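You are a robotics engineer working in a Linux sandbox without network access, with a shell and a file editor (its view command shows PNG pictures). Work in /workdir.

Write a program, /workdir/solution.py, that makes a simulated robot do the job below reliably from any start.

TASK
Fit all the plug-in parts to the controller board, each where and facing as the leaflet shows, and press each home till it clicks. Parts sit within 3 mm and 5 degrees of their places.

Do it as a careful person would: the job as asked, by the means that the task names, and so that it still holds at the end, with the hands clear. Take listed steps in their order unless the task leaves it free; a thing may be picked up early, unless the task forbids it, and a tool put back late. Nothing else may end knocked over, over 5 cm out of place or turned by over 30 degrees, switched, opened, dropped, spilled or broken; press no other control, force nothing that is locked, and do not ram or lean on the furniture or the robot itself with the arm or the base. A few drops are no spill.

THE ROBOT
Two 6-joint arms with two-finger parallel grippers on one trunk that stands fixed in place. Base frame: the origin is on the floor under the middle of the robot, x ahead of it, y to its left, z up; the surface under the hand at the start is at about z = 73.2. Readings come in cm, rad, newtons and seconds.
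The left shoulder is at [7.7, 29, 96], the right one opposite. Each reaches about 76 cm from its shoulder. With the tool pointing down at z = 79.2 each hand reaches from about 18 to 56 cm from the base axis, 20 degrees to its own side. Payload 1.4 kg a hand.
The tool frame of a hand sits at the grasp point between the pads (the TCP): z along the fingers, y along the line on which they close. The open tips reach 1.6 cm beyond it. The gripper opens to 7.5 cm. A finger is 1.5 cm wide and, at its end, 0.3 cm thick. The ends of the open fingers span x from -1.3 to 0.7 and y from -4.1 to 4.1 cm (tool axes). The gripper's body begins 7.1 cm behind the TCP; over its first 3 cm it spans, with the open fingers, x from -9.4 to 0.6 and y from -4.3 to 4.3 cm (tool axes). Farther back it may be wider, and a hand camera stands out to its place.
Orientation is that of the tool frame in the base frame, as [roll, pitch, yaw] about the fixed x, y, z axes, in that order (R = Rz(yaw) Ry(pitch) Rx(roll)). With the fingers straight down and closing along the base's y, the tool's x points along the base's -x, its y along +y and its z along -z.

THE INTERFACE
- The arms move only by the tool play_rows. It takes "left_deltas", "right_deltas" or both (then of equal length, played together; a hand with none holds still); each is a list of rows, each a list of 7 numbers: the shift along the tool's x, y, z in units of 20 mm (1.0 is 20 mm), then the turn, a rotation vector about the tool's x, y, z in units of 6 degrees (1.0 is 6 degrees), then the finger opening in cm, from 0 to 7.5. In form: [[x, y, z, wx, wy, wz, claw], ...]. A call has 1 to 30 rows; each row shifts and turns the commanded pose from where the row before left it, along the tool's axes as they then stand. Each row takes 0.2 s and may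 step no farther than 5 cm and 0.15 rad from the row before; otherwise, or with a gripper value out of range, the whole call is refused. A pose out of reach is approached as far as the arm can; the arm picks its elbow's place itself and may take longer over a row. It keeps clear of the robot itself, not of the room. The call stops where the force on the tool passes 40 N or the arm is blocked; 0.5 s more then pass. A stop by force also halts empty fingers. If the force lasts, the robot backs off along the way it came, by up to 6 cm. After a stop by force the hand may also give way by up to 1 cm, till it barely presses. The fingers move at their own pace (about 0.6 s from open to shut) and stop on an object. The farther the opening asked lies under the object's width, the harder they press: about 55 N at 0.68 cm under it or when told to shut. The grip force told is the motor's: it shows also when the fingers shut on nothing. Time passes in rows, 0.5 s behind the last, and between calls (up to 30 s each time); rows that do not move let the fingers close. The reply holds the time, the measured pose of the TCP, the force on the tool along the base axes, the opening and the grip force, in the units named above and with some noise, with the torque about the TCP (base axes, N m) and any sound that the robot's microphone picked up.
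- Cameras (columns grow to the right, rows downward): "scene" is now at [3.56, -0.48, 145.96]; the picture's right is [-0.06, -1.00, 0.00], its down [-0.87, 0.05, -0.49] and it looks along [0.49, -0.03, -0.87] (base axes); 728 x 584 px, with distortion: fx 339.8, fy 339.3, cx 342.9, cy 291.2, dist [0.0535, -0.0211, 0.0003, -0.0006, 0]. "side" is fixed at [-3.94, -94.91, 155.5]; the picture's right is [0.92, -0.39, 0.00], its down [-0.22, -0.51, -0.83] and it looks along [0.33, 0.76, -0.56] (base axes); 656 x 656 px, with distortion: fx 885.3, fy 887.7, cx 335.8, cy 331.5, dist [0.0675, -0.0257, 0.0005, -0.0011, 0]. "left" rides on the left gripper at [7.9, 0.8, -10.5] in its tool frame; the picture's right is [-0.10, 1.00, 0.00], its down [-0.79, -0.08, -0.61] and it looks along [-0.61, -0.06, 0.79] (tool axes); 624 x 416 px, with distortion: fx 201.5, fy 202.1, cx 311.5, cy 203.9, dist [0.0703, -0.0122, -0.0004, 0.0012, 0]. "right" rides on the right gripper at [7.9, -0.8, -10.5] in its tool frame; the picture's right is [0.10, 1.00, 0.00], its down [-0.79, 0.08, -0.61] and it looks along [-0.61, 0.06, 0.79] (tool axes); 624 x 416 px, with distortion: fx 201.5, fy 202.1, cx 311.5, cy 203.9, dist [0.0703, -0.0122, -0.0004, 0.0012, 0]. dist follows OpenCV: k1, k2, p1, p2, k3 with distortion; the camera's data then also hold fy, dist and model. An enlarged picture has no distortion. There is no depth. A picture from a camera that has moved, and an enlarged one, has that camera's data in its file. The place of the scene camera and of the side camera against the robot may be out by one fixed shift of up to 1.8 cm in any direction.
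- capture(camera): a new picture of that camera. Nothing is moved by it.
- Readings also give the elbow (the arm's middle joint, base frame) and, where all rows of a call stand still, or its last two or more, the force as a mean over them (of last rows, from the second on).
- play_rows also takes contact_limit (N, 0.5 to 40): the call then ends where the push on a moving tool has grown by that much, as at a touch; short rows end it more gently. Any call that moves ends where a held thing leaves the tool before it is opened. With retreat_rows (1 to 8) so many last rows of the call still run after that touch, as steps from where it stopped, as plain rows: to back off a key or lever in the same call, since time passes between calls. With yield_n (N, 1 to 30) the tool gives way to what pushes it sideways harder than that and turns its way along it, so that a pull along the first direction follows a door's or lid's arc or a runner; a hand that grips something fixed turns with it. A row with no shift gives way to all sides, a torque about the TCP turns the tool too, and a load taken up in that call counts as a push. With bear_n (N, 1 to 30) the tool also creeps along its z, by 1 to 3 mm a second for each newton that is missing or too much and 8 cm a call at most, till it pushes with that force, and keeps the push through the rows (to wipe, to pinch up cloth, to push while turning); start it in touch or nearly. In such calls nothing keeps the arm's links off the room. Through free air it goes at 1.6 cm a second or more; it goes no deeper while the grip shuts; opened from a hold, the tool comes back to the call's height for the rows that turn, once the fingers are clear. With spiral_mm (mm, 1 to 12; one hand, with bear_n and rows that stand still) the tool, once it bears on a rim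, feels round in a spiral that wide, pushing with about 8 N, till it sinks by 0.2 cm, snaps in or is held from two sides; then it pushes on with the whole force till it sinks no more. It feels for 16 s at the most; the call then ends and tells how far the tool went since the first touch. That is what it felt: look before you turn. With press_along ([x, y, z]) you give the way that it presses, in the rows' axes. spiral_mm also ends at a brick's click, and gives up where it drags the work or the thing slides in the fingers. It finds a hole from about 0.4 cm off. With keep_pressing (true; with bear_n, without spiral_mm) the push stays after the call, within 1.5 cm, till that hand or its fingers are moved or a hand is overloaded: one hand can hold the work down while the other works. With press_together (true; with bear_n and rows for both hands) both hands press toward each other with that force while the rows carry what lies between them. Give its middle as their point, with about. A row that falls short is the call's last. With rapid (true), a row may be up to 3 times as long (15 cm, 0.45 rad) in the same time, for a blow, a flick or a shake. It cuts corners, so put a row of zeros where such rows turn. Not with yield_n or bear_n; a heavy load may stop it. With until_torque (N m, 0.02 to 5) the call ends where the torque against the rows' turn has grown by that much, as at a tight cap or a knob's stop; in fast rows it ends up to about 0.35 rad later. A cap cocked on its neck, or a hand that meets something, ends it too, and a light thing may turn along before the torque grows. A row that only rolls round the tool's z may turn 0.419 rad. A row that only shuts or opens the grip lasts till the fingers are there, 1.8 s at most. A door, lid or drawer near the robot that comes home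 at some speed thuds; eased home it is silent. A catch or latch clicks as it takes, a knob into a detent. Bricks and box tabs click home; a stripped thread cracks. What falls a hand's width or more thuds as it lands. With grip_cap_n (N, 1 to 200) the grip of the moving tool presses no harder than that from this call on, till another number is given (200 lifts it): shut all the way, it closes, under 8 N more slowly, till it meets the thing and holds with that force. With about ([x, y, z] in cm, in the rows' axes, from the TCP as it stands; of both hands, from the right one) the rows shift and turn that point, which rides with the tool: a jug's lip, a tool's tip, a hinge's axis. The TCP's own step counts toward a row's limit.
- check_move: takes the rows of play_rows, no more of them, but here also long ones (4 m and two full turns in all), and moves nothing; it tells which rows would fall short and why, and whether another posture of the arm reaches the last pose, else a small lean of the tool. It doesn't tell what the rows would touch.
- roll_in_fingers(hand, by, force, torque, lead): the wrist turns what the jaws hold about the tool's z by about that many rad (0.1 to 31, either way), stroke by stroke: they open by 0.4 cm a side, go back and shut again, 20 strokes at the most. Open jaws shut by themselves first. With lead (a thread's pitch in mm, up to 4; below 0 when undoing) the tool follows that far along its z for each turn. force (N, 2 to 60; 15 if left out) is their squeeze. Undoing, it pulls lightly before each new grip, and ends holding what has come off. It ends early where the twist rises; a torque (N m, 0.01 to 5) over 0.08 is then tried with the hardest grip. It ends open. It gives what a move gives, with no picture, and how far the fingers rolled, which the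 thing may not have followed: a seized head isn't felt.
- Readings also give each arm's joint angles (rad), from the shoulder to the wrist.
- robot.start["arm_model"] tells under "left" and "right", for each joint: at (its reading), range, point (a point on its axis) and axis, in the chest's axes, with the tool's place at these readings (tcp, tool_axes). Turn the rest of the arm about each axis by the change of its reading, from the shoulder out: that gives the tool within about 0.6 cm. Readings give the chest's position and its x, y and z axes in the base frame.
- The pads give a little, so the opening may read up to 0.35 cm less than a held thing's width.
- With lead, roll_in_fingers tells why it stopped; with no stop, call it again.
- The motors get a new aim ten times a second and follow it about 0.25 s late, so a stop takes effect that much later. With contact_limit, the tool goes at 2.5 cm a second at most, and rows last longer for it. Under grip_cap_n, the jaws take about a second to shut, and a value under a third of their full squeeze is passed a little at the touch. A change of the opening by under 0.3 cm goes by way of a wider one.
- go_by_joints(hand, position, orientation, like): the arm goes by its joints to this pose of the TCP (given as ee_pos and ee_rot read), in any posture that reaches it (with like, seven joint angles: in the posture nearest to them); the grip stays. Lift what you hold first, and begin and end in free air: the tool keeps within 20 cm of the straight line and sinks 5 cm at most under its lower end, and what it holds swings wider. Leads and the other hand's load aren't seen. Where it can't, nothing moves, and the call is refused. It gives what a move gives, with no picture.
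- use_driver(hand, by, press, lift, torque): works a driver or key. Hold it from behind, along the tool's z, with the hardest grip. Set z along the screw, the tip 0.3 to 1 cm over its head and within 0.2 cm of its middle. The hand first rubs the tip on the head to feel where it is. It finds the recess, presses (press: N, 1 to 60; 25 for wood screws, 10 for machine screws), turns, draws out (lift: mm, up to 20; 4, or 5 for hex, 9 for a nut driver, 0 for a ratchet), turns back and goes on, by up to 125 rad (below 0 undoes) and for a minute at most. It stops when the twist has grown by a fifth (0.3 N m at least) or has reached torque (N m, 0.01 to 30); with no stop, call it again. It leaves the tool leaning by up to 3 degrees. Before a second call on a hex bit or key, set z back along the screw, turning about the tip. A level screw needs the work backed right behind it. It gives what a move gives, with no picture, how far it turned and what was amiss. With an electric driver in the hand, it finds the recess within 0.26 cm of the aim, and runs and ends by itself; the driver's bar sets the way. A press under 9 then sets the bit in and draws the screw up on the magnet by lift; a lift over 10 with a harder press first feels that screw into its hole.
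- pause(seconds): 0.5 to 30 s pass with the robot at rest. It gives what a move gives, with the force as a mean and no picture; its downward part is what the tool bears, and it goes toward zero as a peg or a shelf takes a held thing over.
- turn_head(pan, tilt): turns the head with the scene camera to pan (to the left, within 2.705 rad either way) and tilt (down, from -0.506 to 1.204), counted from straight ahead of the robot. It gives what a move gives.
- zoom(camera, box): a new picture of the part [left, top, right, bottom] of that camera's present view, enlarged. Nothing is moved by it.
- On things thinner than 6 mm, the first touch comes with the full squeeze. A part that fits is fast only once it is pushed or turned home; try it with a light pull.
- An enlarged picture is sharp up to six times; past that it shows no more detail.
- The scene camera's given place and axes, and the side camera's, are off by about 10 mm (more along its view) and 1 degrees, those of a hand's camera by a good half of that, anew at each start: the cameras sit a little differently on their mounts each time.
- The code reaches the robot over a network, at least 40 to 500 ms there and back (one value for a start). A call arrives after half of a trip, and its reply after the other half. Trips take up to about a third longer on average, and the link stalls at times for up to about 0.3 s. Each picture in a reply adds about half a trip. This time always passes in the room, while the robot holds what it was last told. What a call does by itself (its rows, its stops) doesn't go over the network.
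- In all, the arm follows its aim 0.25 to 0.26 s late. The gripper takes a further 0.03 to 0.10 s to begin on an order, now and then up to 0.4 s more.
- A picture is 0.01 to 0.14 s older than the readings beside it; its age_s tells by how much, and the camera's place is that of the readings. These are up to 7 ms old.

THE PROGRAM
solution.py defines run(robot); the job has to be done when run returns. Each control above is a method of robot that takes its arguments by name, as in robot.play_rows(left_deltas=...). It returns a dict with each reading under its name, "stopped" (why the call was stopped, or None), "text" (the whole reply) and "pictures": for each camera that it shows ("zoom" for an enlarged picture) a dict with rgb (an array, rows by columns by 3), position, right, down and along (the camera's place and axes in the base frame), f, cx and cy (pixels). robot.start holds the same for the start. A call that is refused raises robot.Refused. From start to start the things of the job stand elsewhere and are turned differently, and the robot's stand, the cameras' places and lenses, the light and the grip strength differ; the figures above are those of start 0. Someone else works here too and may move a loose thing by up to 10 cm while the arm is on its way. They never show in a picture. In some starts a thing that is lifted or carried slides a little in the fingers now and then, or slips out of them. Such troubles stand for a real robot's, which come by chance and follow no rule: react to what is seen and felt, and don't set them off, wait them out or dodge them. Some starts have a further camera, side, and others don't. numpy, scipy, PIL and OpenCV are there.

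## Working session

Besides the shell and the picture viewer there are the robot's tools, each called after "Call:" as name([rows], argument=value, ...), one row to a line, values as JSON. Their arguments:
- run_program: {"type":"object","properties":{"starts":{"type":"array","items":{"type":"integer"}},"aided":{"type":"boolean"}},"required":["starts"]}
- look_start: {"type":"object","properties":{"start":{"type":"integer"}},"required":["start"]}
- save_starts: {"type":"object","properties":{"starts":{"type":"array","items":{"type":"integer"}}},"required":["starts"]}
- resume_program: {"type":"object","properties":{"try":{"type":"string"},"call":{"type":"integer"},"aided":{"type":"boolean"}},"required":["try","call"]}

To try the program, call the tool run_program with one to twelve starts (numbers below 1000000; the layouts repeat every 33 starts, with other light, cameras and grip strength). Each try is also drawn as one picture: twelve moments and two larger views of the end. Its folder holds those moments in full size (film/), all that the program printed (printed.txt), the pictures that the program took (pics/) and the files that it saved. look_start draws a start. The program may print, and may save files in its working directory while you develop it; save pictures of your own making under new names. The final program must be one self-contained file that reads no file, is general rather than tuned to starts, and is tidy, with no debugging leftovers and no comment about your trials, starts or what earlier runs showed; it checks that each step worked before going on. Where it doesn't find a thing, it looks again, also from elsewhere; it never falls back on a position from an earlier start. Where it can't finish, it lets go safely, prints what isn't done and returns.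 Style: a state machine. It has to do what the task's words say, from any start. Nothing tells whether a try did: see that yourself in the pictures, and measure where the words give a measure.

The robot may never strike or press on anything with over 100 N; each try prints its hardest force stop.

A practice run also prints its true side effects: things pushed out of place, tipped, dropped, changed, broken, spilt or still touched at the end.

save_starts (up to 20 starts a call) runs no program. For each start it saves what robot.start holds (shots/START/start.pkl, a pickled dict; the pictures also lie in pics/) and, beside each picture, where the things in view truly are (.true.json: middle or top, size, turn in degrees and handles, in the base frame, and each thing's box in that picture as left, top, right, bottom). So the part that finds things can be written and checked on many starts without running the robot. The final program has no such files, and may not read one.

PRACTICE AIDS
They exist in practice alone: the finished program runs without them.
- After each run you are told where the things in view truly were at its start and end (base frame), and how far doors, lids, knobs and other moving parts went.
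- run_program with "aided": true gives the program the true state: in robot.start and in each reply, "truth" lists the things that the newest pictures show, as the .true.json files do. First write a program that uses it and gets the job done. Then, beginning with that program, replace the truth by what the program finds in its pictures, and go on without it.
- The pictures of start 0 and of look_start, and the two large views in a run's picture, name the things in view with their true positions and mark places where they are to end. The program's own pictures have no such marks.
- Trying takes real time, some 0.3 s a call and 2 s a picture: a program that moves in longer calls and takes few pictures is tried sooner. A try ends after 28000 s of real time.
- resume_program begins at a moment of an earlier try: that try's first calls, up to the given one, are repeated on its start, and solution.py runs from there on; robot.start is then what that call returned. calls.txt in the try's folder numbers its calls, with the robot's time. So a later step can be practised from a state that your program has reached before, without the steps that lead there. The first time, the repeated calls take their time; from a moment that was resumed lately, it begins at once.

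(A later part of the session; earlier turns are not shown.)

```bash
cd /workdir && sed -n 283,322p src/job.py; cat src/plan.py
```

```text
        part.T = shifted(part.T, unit(way) * max((apply(arm.tool, point) - start) @ unit(way) - 0.5, 0))
        arm.push(arm.joints, apply(arm.tool, point), 0 * UP, 1)
        arm.reach(shifted(arm.tool, 3 * UP - unit(way)), pace=0.6, rest=0)
        self.tries[self.step] += 1
        return self.choose

    def straddle(self):
        """Bring the open fingers round the part."""
        arm, grasp, relief = self.plan.arm, self.plan.grasp, self.planner.relief
        planned, tool = self.part.T @ grasp.G[0], self.seen @ grasp.G[0]
        if len(self.part.failed_grasps) < 4 and not arm.allows([arm.solve(back(tool, 2)), arm.solve(shifted(tool, -0.3 * UP))]):
            raise Trouble("the %s is out of reach this way" % self.part.kind.name)
        claw = opening_for(relief, self.part.model, self.part.T, grasp.G[0], grasp.width[0])
        depth = TIP - apply(inv(grasp.G[0]), grasp.contact[0])[2]
        shallow = clearance(relief, planned[None], claw, TIP_POINTS, 0.0)[0] < 0.16 and depth < 0.3
        if shallow:
            claw = min(claw, grasp.width[0] + 1.3)
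        self.come_down(back(tool, 2 * depth + 0.6), 0.12 if claw < grasp.width[0] + 1.1 else 0.25, claw)
        if shallow:
            return self.nestle
        arm.reach(tool, 0.15, pace=0.5)
        if (inv(arm.tool) @ tool)[2, 3] > depth + 0.25:
            raise Trouble("the fingers don't get round the " + self.part.kind.name)
        return self.grasp

    def come_down(self, tool, within, claw):
        """Reach a pose beside the part; from straight above where the fingers could land on something close by."""
        on_map = self.part.T @ inv(self.seen) @ tool
        rise = 0.4 - clearance(self.planner.relief, on_map[None], claw, TIP_POINTS, 1.3)[0]
        if rise > 0.5:
            self.plan.arm.reach(shifted(tool, min(rise, 2.5) * UP), 0.12, claw=claw)
        self.plan.arm.reach(tool, within, claw=claw, pace=0.6 if rise > 0.5 else 1.0)

    def nestle(self):
        """Set the fingertips down beside a thin part, and shift them till the picture shows them at the right place."""
        def lowest(tool):
            return placed_points(tool[None], arm.claw, TIP_POINTS)[2].min()

        part, arm, grasp, tips = self.part, self.plan.arm, self.plan.grasp, pose(None, (0, 0, TIP))
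        centre, planned = part.model.centre, part.T @ grasp.G[0]
from finder import *

# ---------------------------------------------------------------- grasps

BACK_OFF = 4.5
LEANS, ROLLS = (-0.45, -0.22, 0, 0.25, 0.5, 0.68, 0.82), (0, -0.25, 0.25, -0.45, 0.45)


class Grasps:
    """Ways to hold a part: the tool's pose G in the part's frame, the middle of the pads' contact there,
    the width held, how poor the hold is, and a family number shared by those that are turned alike."""

    def __init__(self, G, contact, width, cost, family):
        self.G, self.contact, self.width, self.cost, self.family = G, contact, width, cost, family

    def __len__(self):
        return len(self.G)

    def __getitem__(self, index):
        return Grasps(*(a[index] for a in (self.G, self.contact, self.width, self.cost, self.family)))


def placed_points(T, width, points):
    """The x, y and z of gripper points for each of several tool poses and openings."""
    T = T.astype(np.float32)
    spread = T[:, :3, 1:2] * np.asarray(width, np.float32).reshape(-1, 1, 1) / 2
    return (np.concatenate([T[:, :3, :3], spread], 2) @ points.T + T[:, :3, 3:]).transpose(1, 0, 2)


def clash(model, G, width):
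    """Whether the gripper would be inside a part, for each of several poses in the part's frame and openings."""
    x, y, z = placed_points(G, width, np.vstack([TIP_POINTS, BODY_POINTS]))
    return np.any([((x > x0) & (x < x1) & (y > y0) & (y < y1) & (z > z0) & (z < z1)).any(1)
                   for (x0, y0, z0), (x1, y1, z1) in zip(model.lo, model.hi) if min(x1 - x0, y1 - y0) > 0.1], axis=0)


def tip_places(low, high, axis, R):
    """Places of the TCP for gripping a box along an axis with the tool turned by R, more and less deep."""
    lead = max((k for k in range(3) if k != axis), key=lambda k: abs(R[k, 2]))
    side, way = 3 - axis - lead, np.sign(R[lead, 2])
    corner = max(way * (R[lead, 0] * x + R[lead, 2] * TIP) for x in FINGER[0][1:3])
    pad = R[side] @ (-0.2, 0, TIP - 0.3)
    near = (low if way > 0 else high)[lead]
    extent = high[lead] - low[lead]
    depths = np.unique(np.minimum((0.5, 0.72, 1.0, 1.35), extent - 0.08)) if extent > 0.4 else np.array([extent, 0.5, 0.6])
    places = np.zeros((len(depths), 9, 3))
    places[..., axis] = (low[axis] + high[axis]) / 2
    places[..., lead] = near + way * (depths[:, None] - corner)
    places[..., side] = np.linspace(low[side] - 0.3, high[side] + 0.3, 9) - pad
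    return places.reshape(-1, 3)


@functools.lru_cache(None)
def grasps_of(kind):
    pad = np.array([(x, 0, z) for z in np.arange(TIP - 0.04, -0.3, -0.08) for x in np.arange(*finger_section(z)[:2], 0.08)])
    found = []
    for spans, axes in kind.grips:
        low, high = np.array(spans[::2]), np.array(spans[1::2])
        for axis, step, flip in itertools.product(axes, range(24), (-1, 1)):
            across = np.eye(3)[axis]
            R = tool_frame(rot(step * math.pi / 12 * across) @ ((0, 0, -1) if axis < 2 else (0, 1, 0)), flip * across)
            for place in tip_places(low, high, axis, R):
                touching = pad @ R.T + place
                touching = touching[np.all((touching > low) & (touching < high), axis=1)]
                area = len(touching) * 0.08 ** 2
                if area > 0.115:
                    found.append((pose(R, place), touching.mean(0), high[axis] - low[axis], 0.25 / min(area, 1.6),
                                  48 * axis + 2 * step + (flip > 0)))
    grasps = Grasps(*map(np.array, zip(*found)))
    grasps.cost += 0.3 * clash(kind.model, grasps.G @ pose(None, (0, 0, 0.3)), grasps.width + 0.1)
    grasps.cost += 0.5 * clash(kind.model, grasps.G, grasps.width + 2.0)
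    return grasps[~clash(kind.model, grasps.G, grasps.width + 0.1)]


def reach_costs(arm, T, caution=0.0):
    """How awkward tool poses are for an arm, the way back from them included; infinite out of its reach.
    caution weighs the risk that a grasp turns out a little unlike its plan."""
    poses = [arm.solve(P) for P in (T, T @ pose(None, (0, 0, -BACK_OFF)))]
    margin = np.minimum(*(joint_margin(q - arm.errors[OFFSET]) for q in poses))
    room, spare = np.minimum(*map(arm.body_room, poses)), np.minimum(*map(slack, poses))
    costs = 0.05 / np.maximum(margin, 0.02) + 35 * np.maximum(0.08 - margin, 0) + 0.8 * np.maximum(4 - room, 0)
    costs += caution * (50 * np.maximum(0.07 - np.minimum(margin, spare), 0) + 1.5 * np.maximum(2.2 - room, 0))
    return np.where((margin > 0.012) & (spare > 0.002) & (room > 0.8), costs, np.inf)


def slants(T):
    """How far from upright a hand's camera looks at the fingertips, for each tool pose."""
    return np.arccos(np.clip(T[:, 2, :3] @ unit(CAMERA_PLACE - (0, 0, TIP)), -1, 1))


def clearance(relief, T, width, points, margin):
    """How high the lowest of some gripper points is above what lies within a margin of it, for each tool pose."""
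    x, y, z = placed_points(T, width, points)
    return (z - relief.heights_at(x, y, margin)).min(1)


def opening_for(relief, model, T, G, width):
    """The widest opening that there is room for, around a part at the pose T with the tool at G in its frame."""
    for spare, margin in ((2.0, 0.8), (1.3, 0.5), (1.0, 0.3), (0.75, 0.3)):
        behind = clash(model, G[None], width + spare + 0.8)[0] and not clash(model, G[None], width + 0.6)[0]
        if clearance(relief, (T @ G)[None], width + spare, TIP_POINTS, margin)[0] > -0.1 and not behind:
            return min(width + spare, 7.5)
    return width + 0.5


# ---------------------------------------------------------------- passing a part from hand to hand

GIVER_SPARE, TAKER_SPARE = 0.6, 0.9
MEETING_TURNS = Rotation.random(4000, random_state=0).as_matrix()


def gripper_gaps(giver, taker, points):
    """For each pair of grasps: the gap between the giver's gripper and some points of the taker's."""
    T = (np.linalg.inv(giver.G)[:, None] @ taker.G).reshape(-1, 4, 4)
    held = np.repeat(giver.width, len(taker)).astype(np.float32)[:, None]
    swept = points.copy()
    swept[:, 1] += np.where(np.abs(points[:, 1]) > 0, points[:, 3] * TAKER_SPARE / 2, 0)
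    x, y, z = placed_points(T, np.tile(taker.width, len(giver)), swept)
    beside = np.abs(y) - held / 2
    beside -= np.clip(beside, 0, GIVER_SPARE / 2)
    gaps = [hull.gap(x, beside, z) for hull in FINGER_HULLS[1][:1 if points is TIP_POINTS else 3]]
    if points is not TIP_POINTS:
        gaps += [hull.gap(x, y, z) for hull in BODY_HULLS]
    return np.min([gap.min(1) for gap in gaps], axis=0).reshape(len(giver), len(taker))


def share_in_sight(model, watcher, holder):
    """How much of a part the camera of one grasp sees past the gripper of another."""
    V = inv(shifted(pose(tool_frame((-0.5, 0, 0.87), (0, 1, 0))), CAMERA_PLACE + (0, 0, -2))) @ inv(watcher.G[0])
    P = apply(V, (model.outline + model.centre) / 2)
    hulls = gripper_hulls(V @ holder.G[0], holder.width[0])
    return np.mean(np.min([hull.depths(place, P / P[:, 2:]) for hull, place in hulls], axis=0) > P[:, 2] - 1.5)


# ---------------------------------------------------------------- what to do next with a part

class Plan:
    """An arm, its grasp, and what it does with the part: "fit", "put", "drop", "shove" or "pass" it, at or to the pose T."""

    def __init__(self, cost=np.inf, arm=None, grasp=None, action=None, T=None, taker=None, taken=None):
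        self.cost, self.arm, self.grasp, self.action, self.T = cost, arm, grasp, action, T
        self.taker, self.taken = taker, taken


def cheapest(plans):
    return min(plans, key=lambda plan: plan.cost, default=Plan())


class Planner:
    """Finds the easiest way of bringing a part to one of its seats, or just out of the way if it isn't due."""

    PUTTING, PASSING = 2.0, 3.0

    def __init__(self, arms, bench, part, others, seats, due):
        self.arms, self.bench, self.part, self.seats, self.due = arms, bench, part, seats, due
        self.relief = bench.relief.with_things(others)
        self.seat_relief = self.relief if due else bench.relief
        self.grasps = grasps_of(part.kind)
        self.fitting = {arm: self.fit_costs(arm, self.grasps).min(0) for arm in arms}
        self.stages, self.rests, self.meetings = {}, {}, {}

    def costs(self, arm, grasps, T, relief=None, caution=0.0):
        """How awkward each grasp is for an arm with the part at the pose T; infinite where it can't be had."""
        relief = relief or self.relief
        tools, costs = T @ grasps.G, np.full(len(grasps), np.inf)
        k = np.flatnonzero((tools[:, 2, 2] < -0.55) & (np.abs(tools[:, 2, 1]) < 0.66))
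        costs[k] = grasps.cost[k] + reach_costs(arm, tools[k], caution)
        k = k[np.isfinite(costs[k])]
        k = k[clearance(relief, tools[k], grasps.width[k], BODY_POINTS, 0.8) > 0.4]
        tools, (x, y, z) = tools[k], placed_points(tools[k], grasps.width[k], TIP_POINTS)
        gaps = [(z - relief.heights_at(x, y, margin)).min(1) for margin in (0.1, 0.3, 0.6)]
        found = costs[k] + 0.8 * np.arccos(-np.maximum(tools[:, 2, 2], -1)) ** 2 + 1.2 * (slants(tools) - 0.82) ** 2
        found += np.where(gaps[0] > -0.03, 0, np.where(gaps[0] > -0.25, 4, np.inf)) + 1.2 * (gaps[1] < -0.03) + 0.3 * (gaps[2] < -0.03)
        found += 0.1 * np.linalg.norm((grasps.contact[k] - self.part.model.centre) @ T[:2, :3].T, axis=1)
        for hand, family in self.part.failed_grasps:
            found += (1.0 if hand is arm else 0.4) * (1.5 * (grasps.family[k] == family) + (grasps.family[k] // 48 == family // 48))
        costs[:] = np.inf
        costs[k] = found
        return costs

    def fit_costs(self, arm, grasps):
        """The costs of pressing the part into each of its seats."""
        feet, contact = self.part.kind.feet[:, :2], grasps.contact[:, :2]
        off_centre = np.linalg.norm(contact - feet.mean(0), axis=1)
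        overhang = np.linalg.norm(contact - np.clip(contact, feet.min(0), feet.max(0)), axis=1)
        edge_on = (np.abs(grasps.G[:, 1, 1]) > 0.7) * (not self.part.kind.stands)
        extra = 0.4 * off_centre + 0.6 * np.maximum(off_centre - 1, 0) + 8 * overhang + 0.3 * edge_on
        extra += np.arccos(np.clip(-grasps.G[:, 2, 2], -1, 1)) ** 2 + 50 * np.maximum(slants(grasps.G) - 0.9, 0) ** 2
        extra += 6.0 * (grasps.width < 0.3) + 4 * np.maximum(grasps.cost - 0.6, 0)
        return np.array([self.costs(arm, grasps, shifted(seat, (0, 0, -0.25)), self.seat_relief, grasps is self.grasps) + extra
                         for seat in self.seats])

    def free_places(self, R):
        """Poses in which the part, tilted by R and turned about the upright, lies free on the table."""
        model, bench = self.part.model, self.bench
        free = cv2.distanceTransform((self.relief.heights < bench.table + 0.05).astype(np.uint8), cv2.DIST_L2, 3)
        free = Relief(free * Relief.CELL)
        front = max(bench.board.T[0, 3] - 19.5, 16.5)
        middles = apply(bench.board.T, np.pad(grid((-30, -16), (31, 16), 2.0).reshape(-1, 2), ((0, 0), (0, 1))))
        middles[:, 2] = bench.table - ((model.corners - model.centre) @ R[2]).min()
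        body = np.vstack([(model.outline - model.centre) * (share, 1, 1) for share in (0, 0.33, 0.67, 1)])
        places = []
        for yaw in np.arange(8) * math.pi / 4:
            turn = rz(yaw) @ R
            spots = middles[:, None] + body @ turn.T
            room = np.minimum(free.at(spots), spots[..., 0] - front).min(1)
            for arm in self.arms:
                away = np.linalg.norm(middles[:, :2] - (31, 4 * SIDE[arm.hand]), axis=1)
                costs = np.where(room > 1.0, 3.0 / np.clip(room, 1, 5) - 0.2 + 0.03 * away, np.inf)
                costs += 0.2 * (middles[:, 1] * SIDE[arm.hand] < 0)
                for _ in range(2):
                    k = costs.argmin()
                    if np.isfinite(costs[k]):
                        places.append((costs[k], pose(turn, middles[k] - turn @ model.centre)))
                    costs = np.where(np.linalg.norm(middles - middles[k], axis=1) < 9, np.inf, costs)
        return places

    def stages_for(self, rest):
        """Free places for one way of resting, each with its grasps' costs and the cost of going on from there."""
        if rest not in self.stages:
            places = self.free_places(self.part.kind.rests[rest])
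            costs = {arm: np.array([self.costs(arm, self.grasps, T) for _, T in places]).reshape(-1, len(self.grasps))
                     for arm in self.arms}
            onward = np.full(len(places), 12.0)
            for arm in self.arms if places else ():
                onward = np.minimum(onward, (costs[arm] + self.fitting[arm]).min(1))
            for arm in self.arms if places and rest else ():
                onward = np.minimum(onward, costs[arm].min(1) + self.PASSING + self.PUTTING + 5)
                plan = self.passing(arm, self.grasps, costs[arm].min(0), self.fitting[arm.partner], onward.min() + 1)
                if plan.arm:
                    before = np.array([self.costs(arm, plan.grasp, T)[0] for _, T in places])
                    onward = np.minimum(onward, plan.cost + before - before.min())
            self.stages[rest] = [(T, {arm: costs[arm][k] for arm in self.arms}, self.PUTTING + cost + onward[k])
                                 for k, (cost, T) in enumerate(places)]
        return self.stages[rest]

    def usable_rests(self, T):
        """The ways of resting to consider for a part that lay or lies at the pose T."""
        kind = self.part.kind
        nearest = int(np.argmax([rest[2] @ T[2, :3] for rest in kind.rests]))
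        flattest = 1 + int(np.argmin([np.ptp(kind.model.corners @ rest[2]) for rest in kind.rests[1:]]))
        return {0, nearest} if kind.stands else {nearest or flattest, flattest}

    def put_costs(self, arm, grasps, rests):
        """For each grasp the least cost of putting the part down and going on, and the pose in which it does so."""
        stages = [stage for rest in rests for stage in self.stages_for(rest)]
        if not stages:
            return np.full(len(grasps), np.inf), [None] * len(grasps)
        costs = np.array([(known[arm] if grasps is self.grasps else self.costs(arm, grasps, shifted(T, (0, 0, 0.25)))) + onward
                          for T, known, onward in stages])
        return costs.min(0), [stages[k][0] for k in costs.argmin(0)]

    def meeting(self, giver, given, taker, taken):
        """The cost of the best pose of the part for passing it between two grasps, and that pose."""
        key = giver.hand, given.family[0], taken.family[0]
        if key not in self.meetings:
            model, found = self.part.model, [(np.inf, None)]
            nearest = max(31, self.bench.board.T[0, 3] - 12), 0, 0
            for middle in np.add(nearest, ((0, 0, 13), (6, 0, 13), (1, 0, 19), (8, 0, 19), (5, 0, 25))):
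                T = np.tile(np.eye(4), (len(MEETING_TURNS), 1, 1))
                T[:, :3, :3] = MEETING_TURNS
                T[:, :3, 3] = middle - MEETING_TURNS @ model.centre + (0, 0, self.bench.table)
                A, B = T @ given.G[0], T @ taken.G[0]
                k = np.flatnonzero(((A - B)[:, 1] @ (*-WRIST_TO_TCP, 1)) * SIDE[giver.hand] > 13)
                costs = reach_costs(giver, A[k]) + reach_costs(taker, B[k]) + 0.08 * (middle[2] - 13)
                for i in np.argsort(costs)[:20]:
                    P = apply(T[k[i]], model.outline)
                    room = clearance(self.relief, np.array([A[k[i]], B[k[i]]]), 5.0, BODY_POINTS, 2.0).min()
                    if min(room, (P[:, 2] - self.relief.at(P, 2.0)).min()) > 2.5:
                        found.append((costs[i], T[k[i]]))
                        break
            self.meetings[key] = min(found, key=lambda f: f[0])
        return self.meetings[key]

    def passing(self, giver, grasps, before, after, limit):
        """The best plan under a limit that passes the part on, given the costs before and after for each grasp."""
        def families(grasps, costs):
            groups = [np.flatnonzero((grasps.family == f) & np.isfinite(costs)) for f in np.unique(grasps.family[np.isfinite(costs)])]
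            return [(costs[k].min(), grasps[k], costs[k]) for k in groups]

        pairs = [(a[0] + b[0] + self.PASSING, a[1:], b[1:]) for a in families(grasps, before) for b in families(self.grasps, after)
                 if a[1].G[0, :3, 2] @ b[1].G[0, :3, 2] < 0.6]
        best, taker = Plan(limit), giver.partner
        for least, (given, cost_given), (taken, cost_taken) in sorted(pairs, key=lambda p: p[0])[:400]:
            if least + 0.4 > best.cost:
                break
            if gripper_gaps(given[:1], taken[:1], BODY_POINTS)[0, 0] < -0.8:
                continue
            gaps = gripper_gaps(given, taken, TIP_POINTS)
            costs = np.where(gaps > 0.03, 30 * np.maximum(0.35 - gaps, 0) + 3 * np.maximum(0.7 - gaps, 0), np.inf) + cost_given[:, None] + cost_taken
            i, j = np.unravel_index(costs.argmin(), costs.shape)
            a, b, cost = given[[i]], taken[[j]], costs[i, j] + self.PASSING
            room = gripper_gaps(a, b, BODY_POINTS)[0, 0]
            cost += 1.2 * max(2.7 - room, 0) + 2.5 * self.part.passes.count((a.family[0], b.family[0]))
            cost += 3.0 * (self.part.kind.thin and min(a.width[0], b.width[0]) > 1)
            if cost + 0.3 > best.cost or room < 0.8:
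                continue
            awkward, T = self.meeting(giver, a, taker, b)
            cost += awkward + 3.0 * (1 - share_in_sight(self.part.model, b, a))
            if cost < best.cost:
                best = Plan(cost, giver, a, "pass", T, taker, b)
        return best if best.arm else Plan()

    def plan(self, starts, lay):
        """The best plan. starts holds arms, grasps and the costs of getting them; lay is how the part last lay."""
        plans = []
        for arm, grasps, before in starts if self.due else ():
            costs = self.fit_costs(arm, grasps) + before
            seat, k = np.unravel_index(costs.argmin(), costs.shape)
            plans.append(Plan(costs[seat, k], arm, grasps[[k]], "fit", self.seats[seat]))
        least = min(before.min() for _, _, before in starts) + min(costs.min() for costs in self.fitting.values())
        if cheapest(plans).cost < least + 3.0:
            return cheapest(plans)
        rests = self.usable_rests(lay)
        for arm, grasps, before in starts:
            costs, places = self.put_costs(arm, grasps, rests)
            k = np.argmin(costs + before)
            plans.append(Plan(costs[k] + before[k], arm, grasps[[k]], "put", places[k]))
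        for arm, grasps, before in starts:
            after = self.put_costs(arm.partner, self.grasps, rests)[0]
            after = np.minimum(after, self.fitting[arm.partner]) if self.due else after
            plans.append(self.passing(arm, grasps, before, after, cheapest(plans).cost))
        return cheapest(plans)

    def pick_up(self, bias=None):
        """The best plan from where the part lies; bias(arm, grasps) gives further costs."""
        T = self.part.T
        return self.plan([(arm, self.grasps, self.costs(arm, self.grasps, T) + (bias(arm, self.grasps) if bias else 0))
                          for arm in self.arms], T)

    def snatch(self):
        """The best plan that grips the part across whichever way there is room, to set it down in the open."""
        T, model = self.part.T, self.part.model
        points, found = apply(T, model.points(*model.edge_points(0.35)[:2])), []
        low, high = points[:, 2].min(), points[:, 2].max()
        for yaw, lean, roll in itertools.product(np.arange(24) * math.pi / 12, LEANS, ROLLS):
            R = rz(yaw) @ rx(roll) @ ry(math.pi - lean)
            for aside in (-0.6, -0.3, 0.0, 0.3, 0.6):
                tip = self.part.middle + aside * rz(yaw)[:, 0]
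                across = points[np.abs((points - tip) @ rz(yaw)[:, 0]) < 1.6] @ R[:, 1]
                width = np.ptp(across)
                drop = (width + 1) / 2 * abs(math.sin(roll))
                tip[2] = max(low + 0.08 + drop, high - 1.3 - drop) + 0.54 * abs(math.sin(lean))
                tip += R[:, 1] * ((across.max() + across.min()) / 2 - tip @ R[:, 1])
                if width < 6.5 and (roll == 0 or tip[2] + drop < high - 0.3):
                    found.append((inv(T) @ pose(R, tip - R @ (-0.09, 0, TIP)), model.centre, width,
                                  1.5 * abs(aside) + width + abs(lean) + 5 * abs(roll), 144 + round(12 * yaw / math.pi)))
        plans, grasps = [], Grasps(*map(np.array, zip(*found)))
        for arm in self.arms:
            costs = self.costs(arm, grasps, T)
            grasp = grasps[[costs.argmin()]]
            plans += [Plan(costs.min() + cost + self.costs(arm, grasp, place)[0], arm, grasp, "drop", place)
                      for cost, place in self.free_places(T[:3, :3])]
        return cheapest(plans)

    def pushers(self, points, way):
        """Poses of the fingertips on the table behind the part; the best have an edge or both tips level and square to the way."""
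        T, found = self.part.T, []
        middle = apply(T, np.reshape(self.part.kind.grips[0][0], (3, 2)).mean(1))
        for turn, askew, lean, roll in itertools.product(range(4), (0, -0.35, 0.35), LEANS, ROLLS + (0.65, -0.65)):
            yaw, cant = math.atan2(way[1], way[0]) + turn * math.pi / 2 + askew, abs(lean if turn % 2 else roll)
            R, claw = rz(yaw) @ rx(roll) @ ry(math.pi - lean), 0.2 if turn % 2 or cant > 0.3 else 0.8
            tips = placed_points(pose(R)[None], claw, TIP_POINTS)[:, 0].T
            lowest = tips[tips[:, 2] < tips[:, 2].min() + 0.3].mean(0)
            place = np.append(middle[:2] - lowest[:2], self.bench.table + 0.02 - tips[:, 2].min())
            front = ((tips + place)[tips[:, 2] + place[2] < points[:, 2].max() + 0.2] @ way).max()
            place -= way * (front + 0.3 - (points @ way).min())
            found.append((inv(T) @ pose(R, place), apply(inv(T), place + lowest), claw,
                          abs(lean) + abs(roll) + 2 * abs(askew) + 4 * cant, 192 + round(12 * yaw / math.pi) % 24))
        return Grasps(*map(np.array, zip(*found)))

    def shove(self):
        """The best plan that pushes the part over the table to where it can be gripped."""
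        T, model = self.part.T, self.part.model
        points, plans = apply(T, model.points(*model.edge_points(0.5)[:2])), []
        for heading in np.arange(16) * math.pi / 8 if points[:, 2].min() < self.bench.table + 0.3 else ():
            way, ends = rz(heading)[:, 0], []
            for length in range(1, 13):
                if self.relief.at(points + length * way, 0.3).max() > self.bench.table + 0.1:
                    break
                if length % 3 == 1 and length > 1:
                    onward = [self.costs(arm, self.grasps, shifted(T, (length + s) * way), caution=1.0).min()
                              for arm in self.arms for s in (-1.5, 0)]
                    ends.append((min(max(onward[:2]), max(onward[2:])) + 0.15 * length, length))
            cost, length = min(ends, default=(np.inf, 0))
            grasps = cost < np.inf and self.pushers(points, way)
            for arm in self.arms if grasps else ():
                costs = np.max([self.costs(arm, grasps, shifted(T, s * length * way), caution=1.0) for s in (0, 0.5, 1)], axis=0)
                plans.append(Plan(cost + costs.min(), arm, grasps[[costs.argmin()]], "shove", shifted(T, length * way)))
        return cheapest(plans)

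    def free_up(self):
        """The best plan for a part that has no good grasp where it lies. A flat one is better pushed than snatched."""
        snatch, shove = self.snatch(), self.shove()
        shove.cost += -4.0 if self.part.kind.thin else 6.0
        return cheapest([snatch, shove])

    def set_down(self, arm, grasp):
        """The best plan that sets a held part down, however it then lies."""
        plans = []
        for lean in (0.0, 0.4):
            for cost, place in self.free_places(ry(math.pi - lean) @ grasp.G[0, :3, :3].T):
                tool = place @ grasp.G
                place = shifted(place, (0, 0, max(0.1 - clearance(self.relief, tool, grasp.width, TIP_POINTS, 0.1)[0], 0)))
                plans.append(Plan(cost + self.costs(arm, grasp, place)[0], arm, grasp, "drop", place))
        return cheapest(plans)

    def carry_on(self, arm, grasp, lay):
        """The best plan for the part in an arm's grasp."""
        return self.plan([(arm, grasp, np.zeros(1))], lay)


# ---------------------------------------------------------------- the way out for a part that is stuck in the board

class WayOut:
    """The easiest ways between the sockets to the board's edge, in the board's frame."""

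    CELL, LOW, HIGH = 0.2, np.array([-14.0, -11.0]), np.array([14.0, 11.0])
    MOVES = [(i, j) for i in (-1, 0, 1) for j in (-1, 0, 1) if i or j]

    def __init__(self, relief, board, size):
        spots = grid(self.LOW, self.HIGH, self.CELL).transpose(1, 0, 2)
        heights = relief.at(apply(board, np.pad(spots, ((0, 0), (0, 0), (0, 1)))), 0.1) - board[2, 3]
        room = cv2.distanceTransform((heights < 0.2).astype(np.uint8), cv2.DIST_L2, 5) * self.CELL
        below = np.linalg.norm(spots[:, :, None] - STANDOFFS, axis=3).min(2)
        toll = 1 + 25 * np.maximum(1.35 - room, 0) ** 2 + 25 * np.maximum(1.8 - below, 0) ** 2
        self.costs = np.where((np.abs(spots) - BOARD.hi[0, :2]).max(2) > size + 0.6, 0.0, 1e6)
        for _ in range(150):
            for move in self.MOVES:
                self.costs = np.minimum(self.costs, np.roll(self.costs, move, (0, 1)) + toll * math.hypot(*move))

    def heading(self, point):
        """The way to go from a point."""
        start = cell = np.clip(((point[:2] - self.LOW) / self.CELL).round().astype(int), 6, np.array(self.costs.shape) - 7)
        for _ in range(5):
            if self.costs[tuple(cell)] > 0:
                cell = cell + min(self.MOVES, key=lambda move: self.costs[tuple(cell + move)])
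        return unit(np.append(cell - start + 0.01 * point[:2] / (9, 6), 0))
```

```bash
cd /workdir && cat src/moves.py; cat src/arms.py | head -0; cat tmp/ed.py; cat pics.py view.py
```

```text
from plan import *

# ---------------------------------------------------------------- moves and looks that the job's states share

PARK = np.array([-0.8, -0.1, 1.75, 1.25, 0.0, 0.0])
TRAVEL_HEIGHT = 9.0
UP = np.array([0.0, 0.0, 1.0])
ALL_POINTS = np.vstack([TIP_POINTS[::4], BODY_POINTS])


class Trouble(Exception):
    """A step has not worked; the job lets go and looks afresh."""


def back(T, distance):
    return T @ pose(None, (0, 0, -distance))


def alike(tools, tool):
    """Which of some tool poses a hand reaches from another one by a small move."""
    return ((tools[:, :3, :3] * tool[:3, :3]).sum((1, 2)) > 2.6) & (np.linalg.norm(tools[:, :3, 3] - tool[:3, 3], axis=1) < 4.5)


def within_limits(arm, q):
    return np.clip(q, JOINT_LOW + arm.errors[OFFSET] + 0.03, JOINT_HIGH + arm.errors[OFFSET] - 0.03)


def room_along(arm, relief, path, load):
    """The least room that a gripper and its load (points in tool axes) have along a way through joint angles."""
    angles = np.vstack([np.linspace(a, b, int(np.abs(b - a).max() / 0.05) + 2) for a, b in zip(path, path[1:])])
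    tools, points = forward(arm.hand, angles), np.vstack([ALL_POINTS, np.pad(load, ((0, 0), (0, 1)))]).astype(np.float32)
    x, y, z = placed_points(inv(arm.partner.tool) @ tools, arm.claw, points)
    beside = np.abs(y) - arm.partner.width / 2
    gaps = [hull.gap(x, y, z) for hull in BODY_HULLS] + [hull.gap(x, beside, z) for hull in FINGER_HULLS[1]]
    return min(clearance(relief, tools, arm.claw, points, 1.0).min(), np.min(gaps), arm.body_room(angles).min())


def way_to(arm, relief, table, goal, load):
    """Joint angles on a way to a tool pose, over the things on the table and round the other gripper."""
    def above(T, height):
        rise = max(table + height - T[2, 3], 0)
        return within_limits(arm, arm.solve(shifted(T, UP * rise), 0.45 if rise else LEAST_BEND))

    start, end, ways = arm.joints, within_limits(arm, arm.solve(goal)), []
    for cost, height in enumerate((0, TRAVEL_HEIGHT, TRAVEL_HEIGHT + 4, TRAVEL_HEIGHT + 9)):
        a, b = above(arm.tool, height), above(goal, height)
        ways.append((cost, [a, b]))
        for extra, detour in enumerate(((0, -0.25, 0.1), (-0.25, -0.25, 0.2), (-0.5, -0.5, 0.3))):
            ways.append((cost + extra + 1.5, [a, (a + b) / 2 + (*detour, 0, 0, 0), b]))
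    enough = min(2.5, *(room_along(arm, relief, [q, q], load) - 0.2 for q in (start, end)))
    best = -np.inf, None
    for _, way in sorted(ways, key=lambda w: w[0]):
        path = [start] + [q for q in way if min(np.abs(q - start).max(), np.abs(q - end).max()) > 0.02] + [end]
        room = room_along(arm, relief, path, load) - enough
        if np.abs(end - start).max() > 0.3:
            first, last = (a + (b - a) * min(1, 0.12 / np.abs(b - a).max()) for a, b in ((start, path[1]), (end, path[-2])))
            room = min(room, room_along(arm, relief, [first, *path[1:-1], last], load) - min(enough + 1.0, 2.5))
        best = max(best, (room, path), key=lambda found: found[0])
        if room >= 0:
            break
    return best[1][1:]


def travel(arm, relief, table, goal, load=np.zeros((0, 3)), **options):
    """Go to a tool pose in free air; go on if the robot ends the move early for want of reach."""
    for _ in range(3):
        path = way_to(arm, relief, table, goal, load)
        arm.move(path, **options)
        if arm.reply["stopped"]:
            return
        if arm.strained and options.get("rest", 1):
            arm.jump(arm.stance.read + arm.lag.mean(0))
        elif np.abs(arm.joints - path[-1]).max() < 0.12:
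            return


def views_of(arm, relief, point, distance):
    """Tool poses from which a hand's camera has a point before it: the easiest one, then with joints as unlike as may be."""
    views = []
    for yaw, lean, side in itertools.product(np.radians(np.arange(-150, 151, 30)), (-0.35, 0, 0.35), (-0.35, 0, 0.35)):
        R = rz(yaw) @ ry(math.pi - lean) @ rx(side)
        T = pose(R, point - R @ apply(arm.mount, (0, 0, distance)) + R[:, 0] * 4)
        q = arm.solve(T)
        room = min(clearance(relief, T[None], 7.5, ALL_POINTS, 4.0)[0], arm.body_room(q))
        if joint_margin(q) > 0.15 and room > 0.18 * distance:
            views.append((T, q))
    chosen = []
    while views and len(chosen) < 7:
        merits = [min((np.linalg.norm((q - p) * (1, 1, 1, 1, 1, 0.5)) for _, p in chosen), default=joint_margin(q) - 0.2 * abs(q[5]))
                  for _, q in views]
        chosen.append(views.pop(int(np.argmax(merits))))
    return [T for T, _ in chosen]


def at_height(camera, T, point, height, share=1.0):
    """The pose T moved along the camera's line of sight so that its point comes (a share of the way) to a height."""
    place = apply(T, point)
    sight = unit(place - camera[:3, 3])
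    return shifted(T, share * sight * (place[2] - height) / max(-sight[2], 0.5))


def zoom_for(model, distance):
    return float(np.clip(0.8 * distance / (model.radius + 2.0), 2.0, 4.5))


def levelled(kind, T):
    """The pose T turned about the part's middle toward the nearest way of resting."""
    up = max((rest[2] for rest in kind.rests), key=lambda up: up @ T[2, :3])
    return turned(T, np.cross(T[:3, :3] @ up, UP), apply(T, kind.model.centre))


def locate(arm, part, bench, others):
    """A part's pose as a hand's camera sees it near its expected place; None if it isn't there."""
    def rating(sighting):
        return sighting.score + 0.08 * (angle_between(sighting.T, levelled(part.kind, sighting.T)) < 0.06)

    distance = np.linalg.norm(part.middle - arm.camera()[:3, 3])
    picture = arm.look(part.middle, zoom_for(part.model, distance))
    camera, model, known = arm.camera(), part.model, bench.things + others
    V = inv(camera)
    starts = [camera @ best_shift(model, picture, V @ T, 1.2 * picture.f / distance) for T in (part.T, levelled(part.kind, part.T))]
    search = Search(part.kind, picture, camera, picture.project(apply(V @ starts[0], model.centre)), bench, known)
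    kept = max(search.polish(starts[0], False), search.polish(starts[1], True), key=rating)
    found = [kept, search.polish(turned(kept.T, math.pi * kept.T[:3, 2], apply(kept.T, model.centre)), False)]
    kept.score += 0.04
    if max(s.score for s in found) < 1.25 - 0.3 * part.kind.drab or max(s.edges for s in found) < 0.72:
        sweep = Sweep(picture, camera, bench, others, distance)
        for pixel in [picture.project(apply(V, part.middle))] + list(sweep.pixels(part.kind, False))[:2]:
            search = Search(part.kind, picture, camera, pixel, bench, known)
            found.append(search.polish(search.best()[0].T, False))
            found[-1].score -= 0.06 + 0.03 * np.linalg.norm(apply(found[-1].T, model.centre) - part.middle)
    best = max(found, key=rating)
    part.score = rating(best)
    return best.T if part.score > 0.78 else None


def colour_lead(picture, model, C, other):
    """By how much area (cm2) a picture's colours agree better with a model at the pose C than at another one."""
    corners = picture.project(np.vstack([apply(C, model.outline), apply(other, model.outline)]))
    uv = grid(corners.min(0), corners.max(0), 0.05 * picture.f / C[2, 3])
    rays, rgb = picture.rays(uv).reshape(-1, 3), picture.sample(uv).reshape(-1, 3)
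    depths, boxes, _ = np.stack([model.cast(C, rays), model.cast(other, rays)], 1)
    materials = model.material[boxes.astype(int)]
    k = np.flatnonzero((boxes >= 0).all(0) & (materials[0] != materials[1]) & picture.inside(uv).ravel())
    k = k[~picture.hidden(rays[k] * depths.max(0)[k, None])]
    return 0.05 ** 2 * (likeness(colour_misfit(rgb[k], materials[:, k])).sum(1) @ (1, -1))


def turned_round(kind, picture, C):
    """A part's fit when turned half round its upright, if the picture speaks for that rather than for the pose C."""
    def fitted(T):
        return fit(kind.model, [(picture, np.eye(4))], T, (5, 3, 2, 2), (T, information(0.03, 0.2)))

    if kind.reversible:
        return None
    kept = fitted(C)
    pivots = {spans[0] + spans[1] for spans, _ in kind.grips}
    other = max((fitted(kept.T @ pose(rz(math.pi), (x, 0, 0))) for x in pivots), key=lambda got: got.support)
    lead = ((kept.support - 0.35) * kept.count - (other.support - 0.35) * other.count) / max(kept.count, other.count, 1)
    if not kind.drab:
        lead += 0.25 * np.clip(colour_lead(picture, kind.model, kept.T, other.T), -1, 1)
    return other if lead < -0.08 and other.support > 0.4 else None


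class Hold:
    """A part in an arm's fingers, with its pose C as fitted in that hand's camera.

    A picture tells the part's distance poorly. belief weighs the errors that it may have, by how the part touched down."""

    ERRORS = np.linspace(-0.8, 0.8, 81)
    UNTOUCHED = 1 / (1 + ((ERRORS + 0.05) / 0.2) ** 2) ** 1.5
    # Turns (tool axes) and shifts along the line of sight: between pads that stay as they are, and in a new grip.
    SLIPS = [((0, angle, 0), 0) for angle in (0, -0.1, 0.1, -0.22, 0.22, -0.4, 0.4, -0.6, 0.6)]
    NEW_GRIPS = (SLIPS[:1] + [((0, 0, 0), farther) for farther in (0.4, -0.4, 0.8)] + SLIPS[1:] +
                 [(angle * np.eye(3)[k], 0) for angle in (-0.08, 0.08, -0.18, 0.18) for k in (2, 0)])

    def __init__(self, arm, part, grasp, T):
        """T is where the part was as the fingers closed; they square it up and bring it to their middle."""
        self.arm, self.part, self.grasp, self.lay = arm, part, grasp, part.T
        P = inv(arm.tool) @ T
        contact = apply(P, grasp.contact[0])
        across = P[:3, :3] @ grasp.G[0, :3, 1]
        P = shifted(turned(P, np.cross(across, (0, 1, 0)), contact), (0, -contact[1], 0))
        self.C = self.anchor = inv(arm.camera_on_tool()) @ P
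        self.width, self.support, self.belief, self.centred, self.strokes = arm.width, None, self.UNTOUCHED, None, 0

    @property
    def sight_line(self):
        return unit(apply(self.C, self.part.model.centre))

    @property
    def error(self):
        return self.ERRORS[self.belief.argmax()]

    @property
    def in_camera(self):
        return shifted(self.C, self.sight_line * self.error)

    @property
    def T(self):
        return self.arm.camera() @ self.in_camera

    @property
    def G(self):
        """The tool's pose in the part's frame."""
        return inv(self.arm.camera_on_tool() @ self.in_camera)

    @property
    def present_grasp(self):
        """The grasp as it has turned out; it counts as poorer if the part has turned in the fingers."""
        G, meant, known = self.G, self.grasp, grasps_of(self.part.kind)
        nearest = np.argmax((known.G[:, :3, :3] * G[:3, :3]).sum((1, 2)))
        cost = meant.cost + 2 * max(angle_between(G, meant.G[0]) - 0.2, 0)
        return Grasps(G[None], meant.contact, meant.width, cost, known.family[[nearest]])

    @property
    def load(self):
        return apply(inv(self.G), self.part.model.outline)

    def touches(self, rim):
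        """Take in that the pins stand on a socket's rim, in its mouth or beside it. Gives the chance of the mouth."""
        kind, V = self.part.kind, inv(rim) @ self.arm.camera()
        misses = apply(V @ self.C, kind.feet) - kind.feet + self.ERRORS[:, None, None] * (V[:3, :3] @ self.sight_line)
        sunk, aside = -misses[..., 2].min(1), np.abs(misses[..., :2]).max((1, 2))
        self.centred = 1 / (1 + (aside / 0.115) ** 6)
        on_rim = 1 / (1 + (sunk / 0.07) ** 2) ** 1.5
        entered = np.maximum(1 / (1 + ((sunk - kind.give) / 0.12) ** 4), 0.5 * (sunk > -0.04) * (sunk < kind.give))
        self.weigh(self.centred * entered + (1 - self.centred) * (on_rim + 0.1 * (sunk > 0) * (aside > 0.25)))
        return self.centred @ self.belief / self.belief.sum()

    def weigh(self, likelihood):
        belief = self.belief * (likelihood + 0.02)
        self.belief = 0.97 * belief / belief.max() + 0.03 * self.UNTOUCHED

    def firmness(self, turn, shift):
        """The information that the pads give: they let the part turn and slide only in their own plane."""
        R, wobble = np.kron(np.eye(2), self.arm.camera_on_tool()[:3, :3]), 0.015 + 0.004 * self.part.model.radius
        return R.T @ information((wobble, turn, wobble), (shift, 0.08, shift)) @ R

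    def see(self, picture):
        """Follow the part in a picture of its hand's camera. False if it isn't in the fingers."""
        def lead(got):
            gain = (got.support * got.count - stay.support * stay.count) / max(got.count, stay.count, 1)
            angle = angle_between(got.T, stay.T)
            return min(gain, got.support - stay.support) - (0.04 + 0.25 * angle if new_grip else 0.12 + 0.15 * angle)

        model, new_grip = self.part.model, self.support is None or abs(self.arm.width - self.width) > 0.04
        best = stay = fit(model, [(picture, np.eye(4))], self.C, (7, 4, 3, 2, 2), (self.anchor, self.firmness(0.03, 0.15)))
        if self.support is None or stay.support < 0.85 * self.support:
            for got in self.slipped(picture, self.NEW_GRIPS if new_grip else self.SLIPS):
                if lead(got) > max(lead(best), 0):
                    best, self.anchor, self.belief = got, got.T, self.UNTOUCHED
                if best.support > 0.8:
                    break
            if self.support is None:
                self.anchor = best.T
            other = turned_round(self.part.kind, picture, best.T)
            if other is not None:
                F, grasp = inv(other.T) @ best.T, self.grasp
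                self.grasp = Grasps(F @ grasp.G, apply(F, grasp.contact), grasp.width, grasp.cost, grasp.family)
                best, self.anchor, self.belief, self.lay = other, other.T, self.UNTOUCHED, self.lay @ inv(F)
            self.support = best.support
        self.C = best.T
        picture.blockers.append((model, self.C))
        held, self.width = self.arm.holds(self.width), self.arm.width
        return held and best.support > 0.33

    def slipped(self, picture, slips):
        """The part's fits to a picture from some ways in which it may have slipped."""
        model, views, tool = self.part.model, [(picture, np.eye(4))], inv(self.arm.camera_on_tool())[:3, :3]
        contact, wide = apply(self.C, self.grasp.contact[0]), np.clip(0.008 * model.radius * picture.f, 7, 22)
        for turn, farther in slips:
            start = shifted(turned(self.C, tool @ turn, contact), farther * self.sight_line)
            if model.radius < 4:
                start = best_shift(model, picture, start, 0.05 * picture.f)
                start = shifted(start, -tool[:, 1] * (tool[:, 1] @ (apply(start, self.grasp.contact[0]) - contact)) * 0.5)
            yield fit(model, views, start, (wide, 0.6 * wide, 0.4 * wide, 3, 2, 2), (start, self.firmness(0.08, 0.25)))


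def way_apart(giver, taker):
    """A direction in which the robot lets the giver's opened fingers draw off from the taker's; None if there is none."""
    across = giver.tool[:3, 1]
    for share in (0, 0.6, 1.2):
        way = share * taker.tool[:3, 2] - giver.tool[:3, 2]
        way = unit(way - across * (across @ way))
        if giver.allows([giver.solve(shifted(giver.tool, distance * way)) for distance in (0.5, 1.5, 3.0, BACK_OFF)]):
            return way
    return None


def passed_in(picture, C, hold, reach):
    """The fitted pose of a part that the other hand holds, within reach of the pose C in this picture."""
    model, fingers = hold.part.model, picture.blockers
    picture.blockers = fingers + gripper_hulls(C @ hold.G, hold.arm.width)
    C = best_shift(model, picture, C, reach * picture.f / 17)
    picture.blockers = fingers + gripper_hulls(C @ hold.G, hold.arm.width)
    return fit(model, [(picture, np.eye(4))], C, (7, 4, 3, 2, 2), (C, information(0.02, 0.25)))


def board_in(model, picture, C, place, reach):
    """The board's fitted pose in a hand's picture. It is turned as in C, with its point place likely within reach of there."""
    fits = []
    for radius in np.array([reach, 1.5]) * picture.f / apply(C, place)[2]:
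        start = shifted(C, apply(best_shift(model, picture, C, radius), place) - apply(C, place))
        fits.append(fit(model, [(picture, np.eye(4))], start, (6, 4, 2.5, 2), (start, information(0.005, 0.25))))
        if fits[-1].support > 0.5:
            break
    return max(fits, key=lambda got: got.support)


def land(arm, carried, rim, span):
    """Bring a pose that rides on the tool over the pose rim with the wrist, then lower it with the shoulder alone
    and press lightly. A turn about the upright counts by span. Gives the joint angles at the touch."""
    def outlook():
        T = arm.tool @ carried
        J, axes = point_jacobian(arm.hand, arm.joints, T[:3, 3]), arm_chain(arm.hand, arm.joints)[2]
        J = np.vstack([J, span * axes[:, 2]])
        off = np.append(T[:3, 3] - rim[:3, 3], span * rotvec(T @ inv(rim))[2])
        fall = J[:, 1] / J[2, 1]
        return (off - fall * off[2])[[0, 1, 3]], (J - np.outer(fall, J[2]))[[0, 1, 3]], off[2] / J[2, 1], J[2, 1]

    def wanted():
        miss, slide = outlook()[:2]
        change = np.zeros(6)
        change[3:] = np.linalg.solve(slide[:, 3:], -miss)
        return np.where(np.abs(change) * np.linalg.norm(slide, axis=0) > 0.045, change, 0)

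    arm.creep(wanted, 6)
    height, rate = outlook()[2:]
    q = arm.joints - height * np.eye(6)[1]
    aims = np.tile(arm.stance.read + np.clip(arm.aim - arm.stance.read, *(0.6 * arm.lag)), (4, 1))
    aims[:, 1] = arm.motor_angles(q)[1] + arm.lead(q, np.ones(6))[1] + np.linspace(height, -0.5 / rate, 5)[1:]
    arm.play(aims)
    arm.push(q, (arm.tool @ carried)[:3, 3], -7 * UP)
    return q
def sub(fn,*pairs):
    s=open('/workdir/src/'+fn).read()
    for a,b in zip(pairs[::2],pairs[1::2]):
        assert s.count(a)==1,(fn,s.count(a),a)
        s=s.replace(a,b)
    open('/workdir/src/'+fn,'w').write(s)
def between(fn,a,b,new):
    s=open('/workdir/src/'+fn).read()
    assert s.count(a)==1,(fn,s.count(a),a)
    i=s.index(a);j=s.index(b,i) if b else len(s)
    open('/workdir/src/'+fn,'w').write(s[:i]+new+s[j:])
"""pics.py run size cols n... : raw pictures of calls"""
import sys,glob,os,cv2,numpy as np
run=glob.glob('/workdir/runs/%s*'%sys.argv[1])[0];size=int(sys.argv[2]);cols=int(sys.argv[3])
F=sorted((f for f in glob.glob(run+'/pics/*.png') if not os.path.basename(f).startswith('000')),key=lambda f:int(os.path.basename(f).split('_')[0]))
calls=[l.split() for l in open(run+'/calls.txt')]
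ns=[int(c[0]) for c in calls if len(c)>3 and c[3].startswith(('zoom','capture'))]
ims=[]
for a in sys.argv[4:]:
    im=cv2.imread(F[ns.index(int(a))]);im=cv2.resize(im,(size,size*2//3),interpolation=cv2.INTER_AREA);cv2.putText(im,a,(5,20),0,.7,(0,255,255),2);ims.append(im)
while len(ims)%cols: ims.append(ims[0]*0)
cv2.imwrite('/workdir/tmp/m.jpg',np.vstack([np.hstack(ims[i:i+cols]) for i in range(0,len(ims),cols)]))
"""view.py run out.jpg size cols n1 n2 ... : overlays of hand pictures (prefix r: raw, w: whole)"""
import sys;sys.path.insert(0,'/workdir/src')
from devlib import *
import job
from job import *
run=glob.glob('/workdir/runs/%s*'%sys.argv[1])[0];size=int(sys.argv[3]);cols=int(sys.argv[4])
L=pickle.load(open(run+'/log.pkl','rb'));log={e['n']:e for e in L['log']}
def picture_of(run,n):
    F=sorted((f for f in glob.glob(run+'/pics/*.png') if not os.path.basename(f).startswith('000')),key=lambda f:int(os.path.basename(f).split('_')[0]))
    calls=[l.split()[:4] for l in open(run+'/calls.txt')]
    ns=[int(c[0].strip('.:')) for c in calls if len(c)>1 and any(w.startswith(('zoom','capture')) for w in c[1:])]
    return load(F[ns.index(n)])
if __name__=='__main__':
    ims=[]
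    for a in sys.argv[5:]:
        n=int(a.lstrip('rw'));e=log[n];p=picture_of(run,n);items=[]
        if e['kind']:
            m=KINDS[e['kind']].model
            if 'C2' in e: items.append((m,e['C2']))
            elif e.get('found') is not None: items.append((m,inv(e['camera'])@e['found']))
            elif e.get('got') is not None: items.append((m,e['got']))
            elif e['T'] is not None: items.append((m,inv(e['camera'])@e['T']))
        if 'w' in a or not items: lo=np.zeros(2,int);hi=p.size
        else:
            uv=p.project(apply(items[0][1],m.outline));c=(uv.min(0)+uv.max(0))/2;h=np.ptp(uv,axis=0).max()*0.85
            lo=np.clip(c-h,0,p.size-60).astype(int);hi=np.clip(c+h,lo+60,p.size).astype(int)
        if 'board' in e: items.append((board_with([STEPS[k] for k in e['fitted']]),e['board']))
        s=size/max(hi-lo)
        im=cv2.resize(p.rgb[lo[1]:hi[1],lo[0]:hi[0],::-1],None,fx=s,fy=s,interpolation=cv2.INTER_CUBIC)
        hulls=gripper_hulls(inv(e['mount']),e['width']);p.blockers=hulls[:1]+hulls[3:]
        if 'r' not in a:
            for k,(m,C) in enumerate(items):
                E=Edges(m,p,C,3);p.blockers.append((m,C))
                for q in (p.project(apply(C,E.P))-lo+.5)*s-.5: cv2.circle(im,(int(q[0]*16),int(q[1]*16)),12,[(0,255,255),(255,0,255)][k],-1,cv2.LINE_AA,4)
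        ims.append(im)
    montage(ims,cols,'/workdir/tmp/'+sys.argv[2],sys.argv[5:])
```

```bash
cd /workdir && python pics.py 042_start102 520 3 516 530 539 555 574 581 && grep -n "grey" runs/042_start102/*.txt | head -20 | cut -c1-400; ls runs/042_start102 runs/042_start102/film; sed -n 500,590p runs/042_start102/calls.txt | cut -c1-220
```

```text
runs/042_start102/dev.txt:23:    grey plug [ 65.5 -35.4  74.2] tilt 0 yaw 75 score 1.69
runs/042_start102/dev.txt:537:[514 t1002 r958] approach grey plug
runs/042_start102/dev.txt:540:TROUBLE the grey plug isn't where it was
runs/042_start102/dev.txt:541:[516 t1009 r966] recover grey plug
runs/042_start102/dev.txt:542:[519 t1019 r970] look_around grey plug
runs/042_start102/dev.txt:543:[528 t1020 r988] find_parts grey plug
runs/042_start102/dev.txt:545:[528 t1020 r996] approach grey plug
runs/042_start102/dev.txt:549:[530 t1048 r1041] straddle grey plug
runs/042_start102/dev.txt:552:[533 t1063 r1046] nestle grey plug
runs/042_start102/dev.txt:556:[540 t1071 r1051] grasp grey plug
runs/042_start102/dev.txt:557:TROUBLE the fingers missed the grey plug
runs/042_start102/dev.txt:558:[541 t1073 r1051] recover grey plug
runs/042_start102/dev.txt:559:[544 t1081 r1055] look_around grey plug
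runs/042_start102/dev.txt:560:[553 t1083 r1066] find_parts grey plug
runs/042_start102/dev.txt:562:[553 t1083 r1072] approach grey plug
runs/042_start102/dev.txt:566:[555 t1110 r1111] straddle grey plug
runs/042_start102/dev.txt:570:TROUBLE the fingers don't get round the grey plug
runs/042_start102/dev.txt:571:[560 t1126 r1117] recover grey plug
runs/042_start102/dev.txt:572:[563 t1135 r1121] look_around grey plug
runs/042_start102/dev.txt:573:[572 t1136 r1133] find_parts grey plug
runs/042_start102:
calls.txt
dev.txt
film
film.png
log.pkl
pics
printed.txt
solution.py

runs/042_start102/film:
00_0s.png
01_49s.png
02_139s.png
03_215s.png
04_343s.png
05_481s.png
06_741s.png
07_1048s.png
08_1308s.png
09_1530s.png
10_1901s.png
11_2188s.png
500 983.5 s play_rows
501 984.7 s play_rows
502 986.0 s play_rows
503 987.6 s play_rows
504 989.0 s play_rows
505 989.4 s zoom
506 991.1 s play_rows
507 992.6 s play_rows
508 994.0 s play_rows
509 995.4 s play_rows
510 996.6 s play_rows
511 998.5 s play_rows
512 999.5 s play_rows
513 1001.6 s play_rows
514 1001.9 s zoom
515 1008.8 s play_rows
516 1009.1 s zoom
517 1012.7 s play_rows
518 1014.7 s play_rows
519 1019.2 s play_rows
520 1020.5 s turn_head
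521 1020.8 s zoom
522 1021.3 s zoom
523 1021.8 s zoom
524 1022.3 s zoom
525 1022.8 s zoom
526 1023.3 s zoom
527 1023.8 s zoom
528 1024.3 s zoom
529 1048.0 s play_rows
530 1048.4 s zoom
531 1059.6 s check_move
532 1061.7 s play_rows
533 1062.9 s play_rows
534 1064.1 s play_rows
535 1065.4 s play_rows
536 1066.6 s play_rows
537 1068.2 s play_rows
538 1069.7 s play_rows
539 1070.0 s zoom
540 1071.3 s play_rows
541 1073.2 s play_rows
542 1074.8 s play_rows
543 1076.8 s play_rows
544 1081.3 s play_rows
545 1082.6 s turn_head
546 1083.0 s zoom
547 1083.4 s zoom
548 1083.9 s zoom
549 1084.4 s zoom
550 1084.9 s zoom
551 1085.4 s zoom
552 1085.9 s zoom
553 1086.4 s zoom
554 1109.6 s play_rows
555 1109.9 s zoom
556 1119.5 s check_move
557 1121.8 s play_rows
558 1123.1 s play_rows
559 1124.7 s play_rows
560 1125.9 s play_rows
561 1127.6 s play_rows
562 1130.0 s play_rows
563 1135.1 s play_rows
564 1136.4 s turn_head
565 1136.7 s zoom
566 1137.2 s zoom
567 1137.7 s zoom
568 1138.2 s zoom
569 1138.7 s zoom
570 1139.2 s zoom
571 1139.7 s zoom
572 1140.2 s zoom
573 1162.2 s play_rows
574 1162.5 s zoom
575 1174.0 s check_move
576 1176.2 s play_rows
577 1177.5 s play_rows
578 1178.8 s play_rows
579 1180.4 s play_rows
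580 1182.3 s play_rows
581 1182.7 s zoom
582 1183.9 s play_rows
583 1185.7 s play_rows
584 1187.3 s play_rows
585 1189.6 s play_rows
586 1194.7 s play_rows
587 1195.8 s go_by_joints
588 1196.8 s go_by_joints
589 1198.2 s turn_head
590 1198.5 s zoom
```

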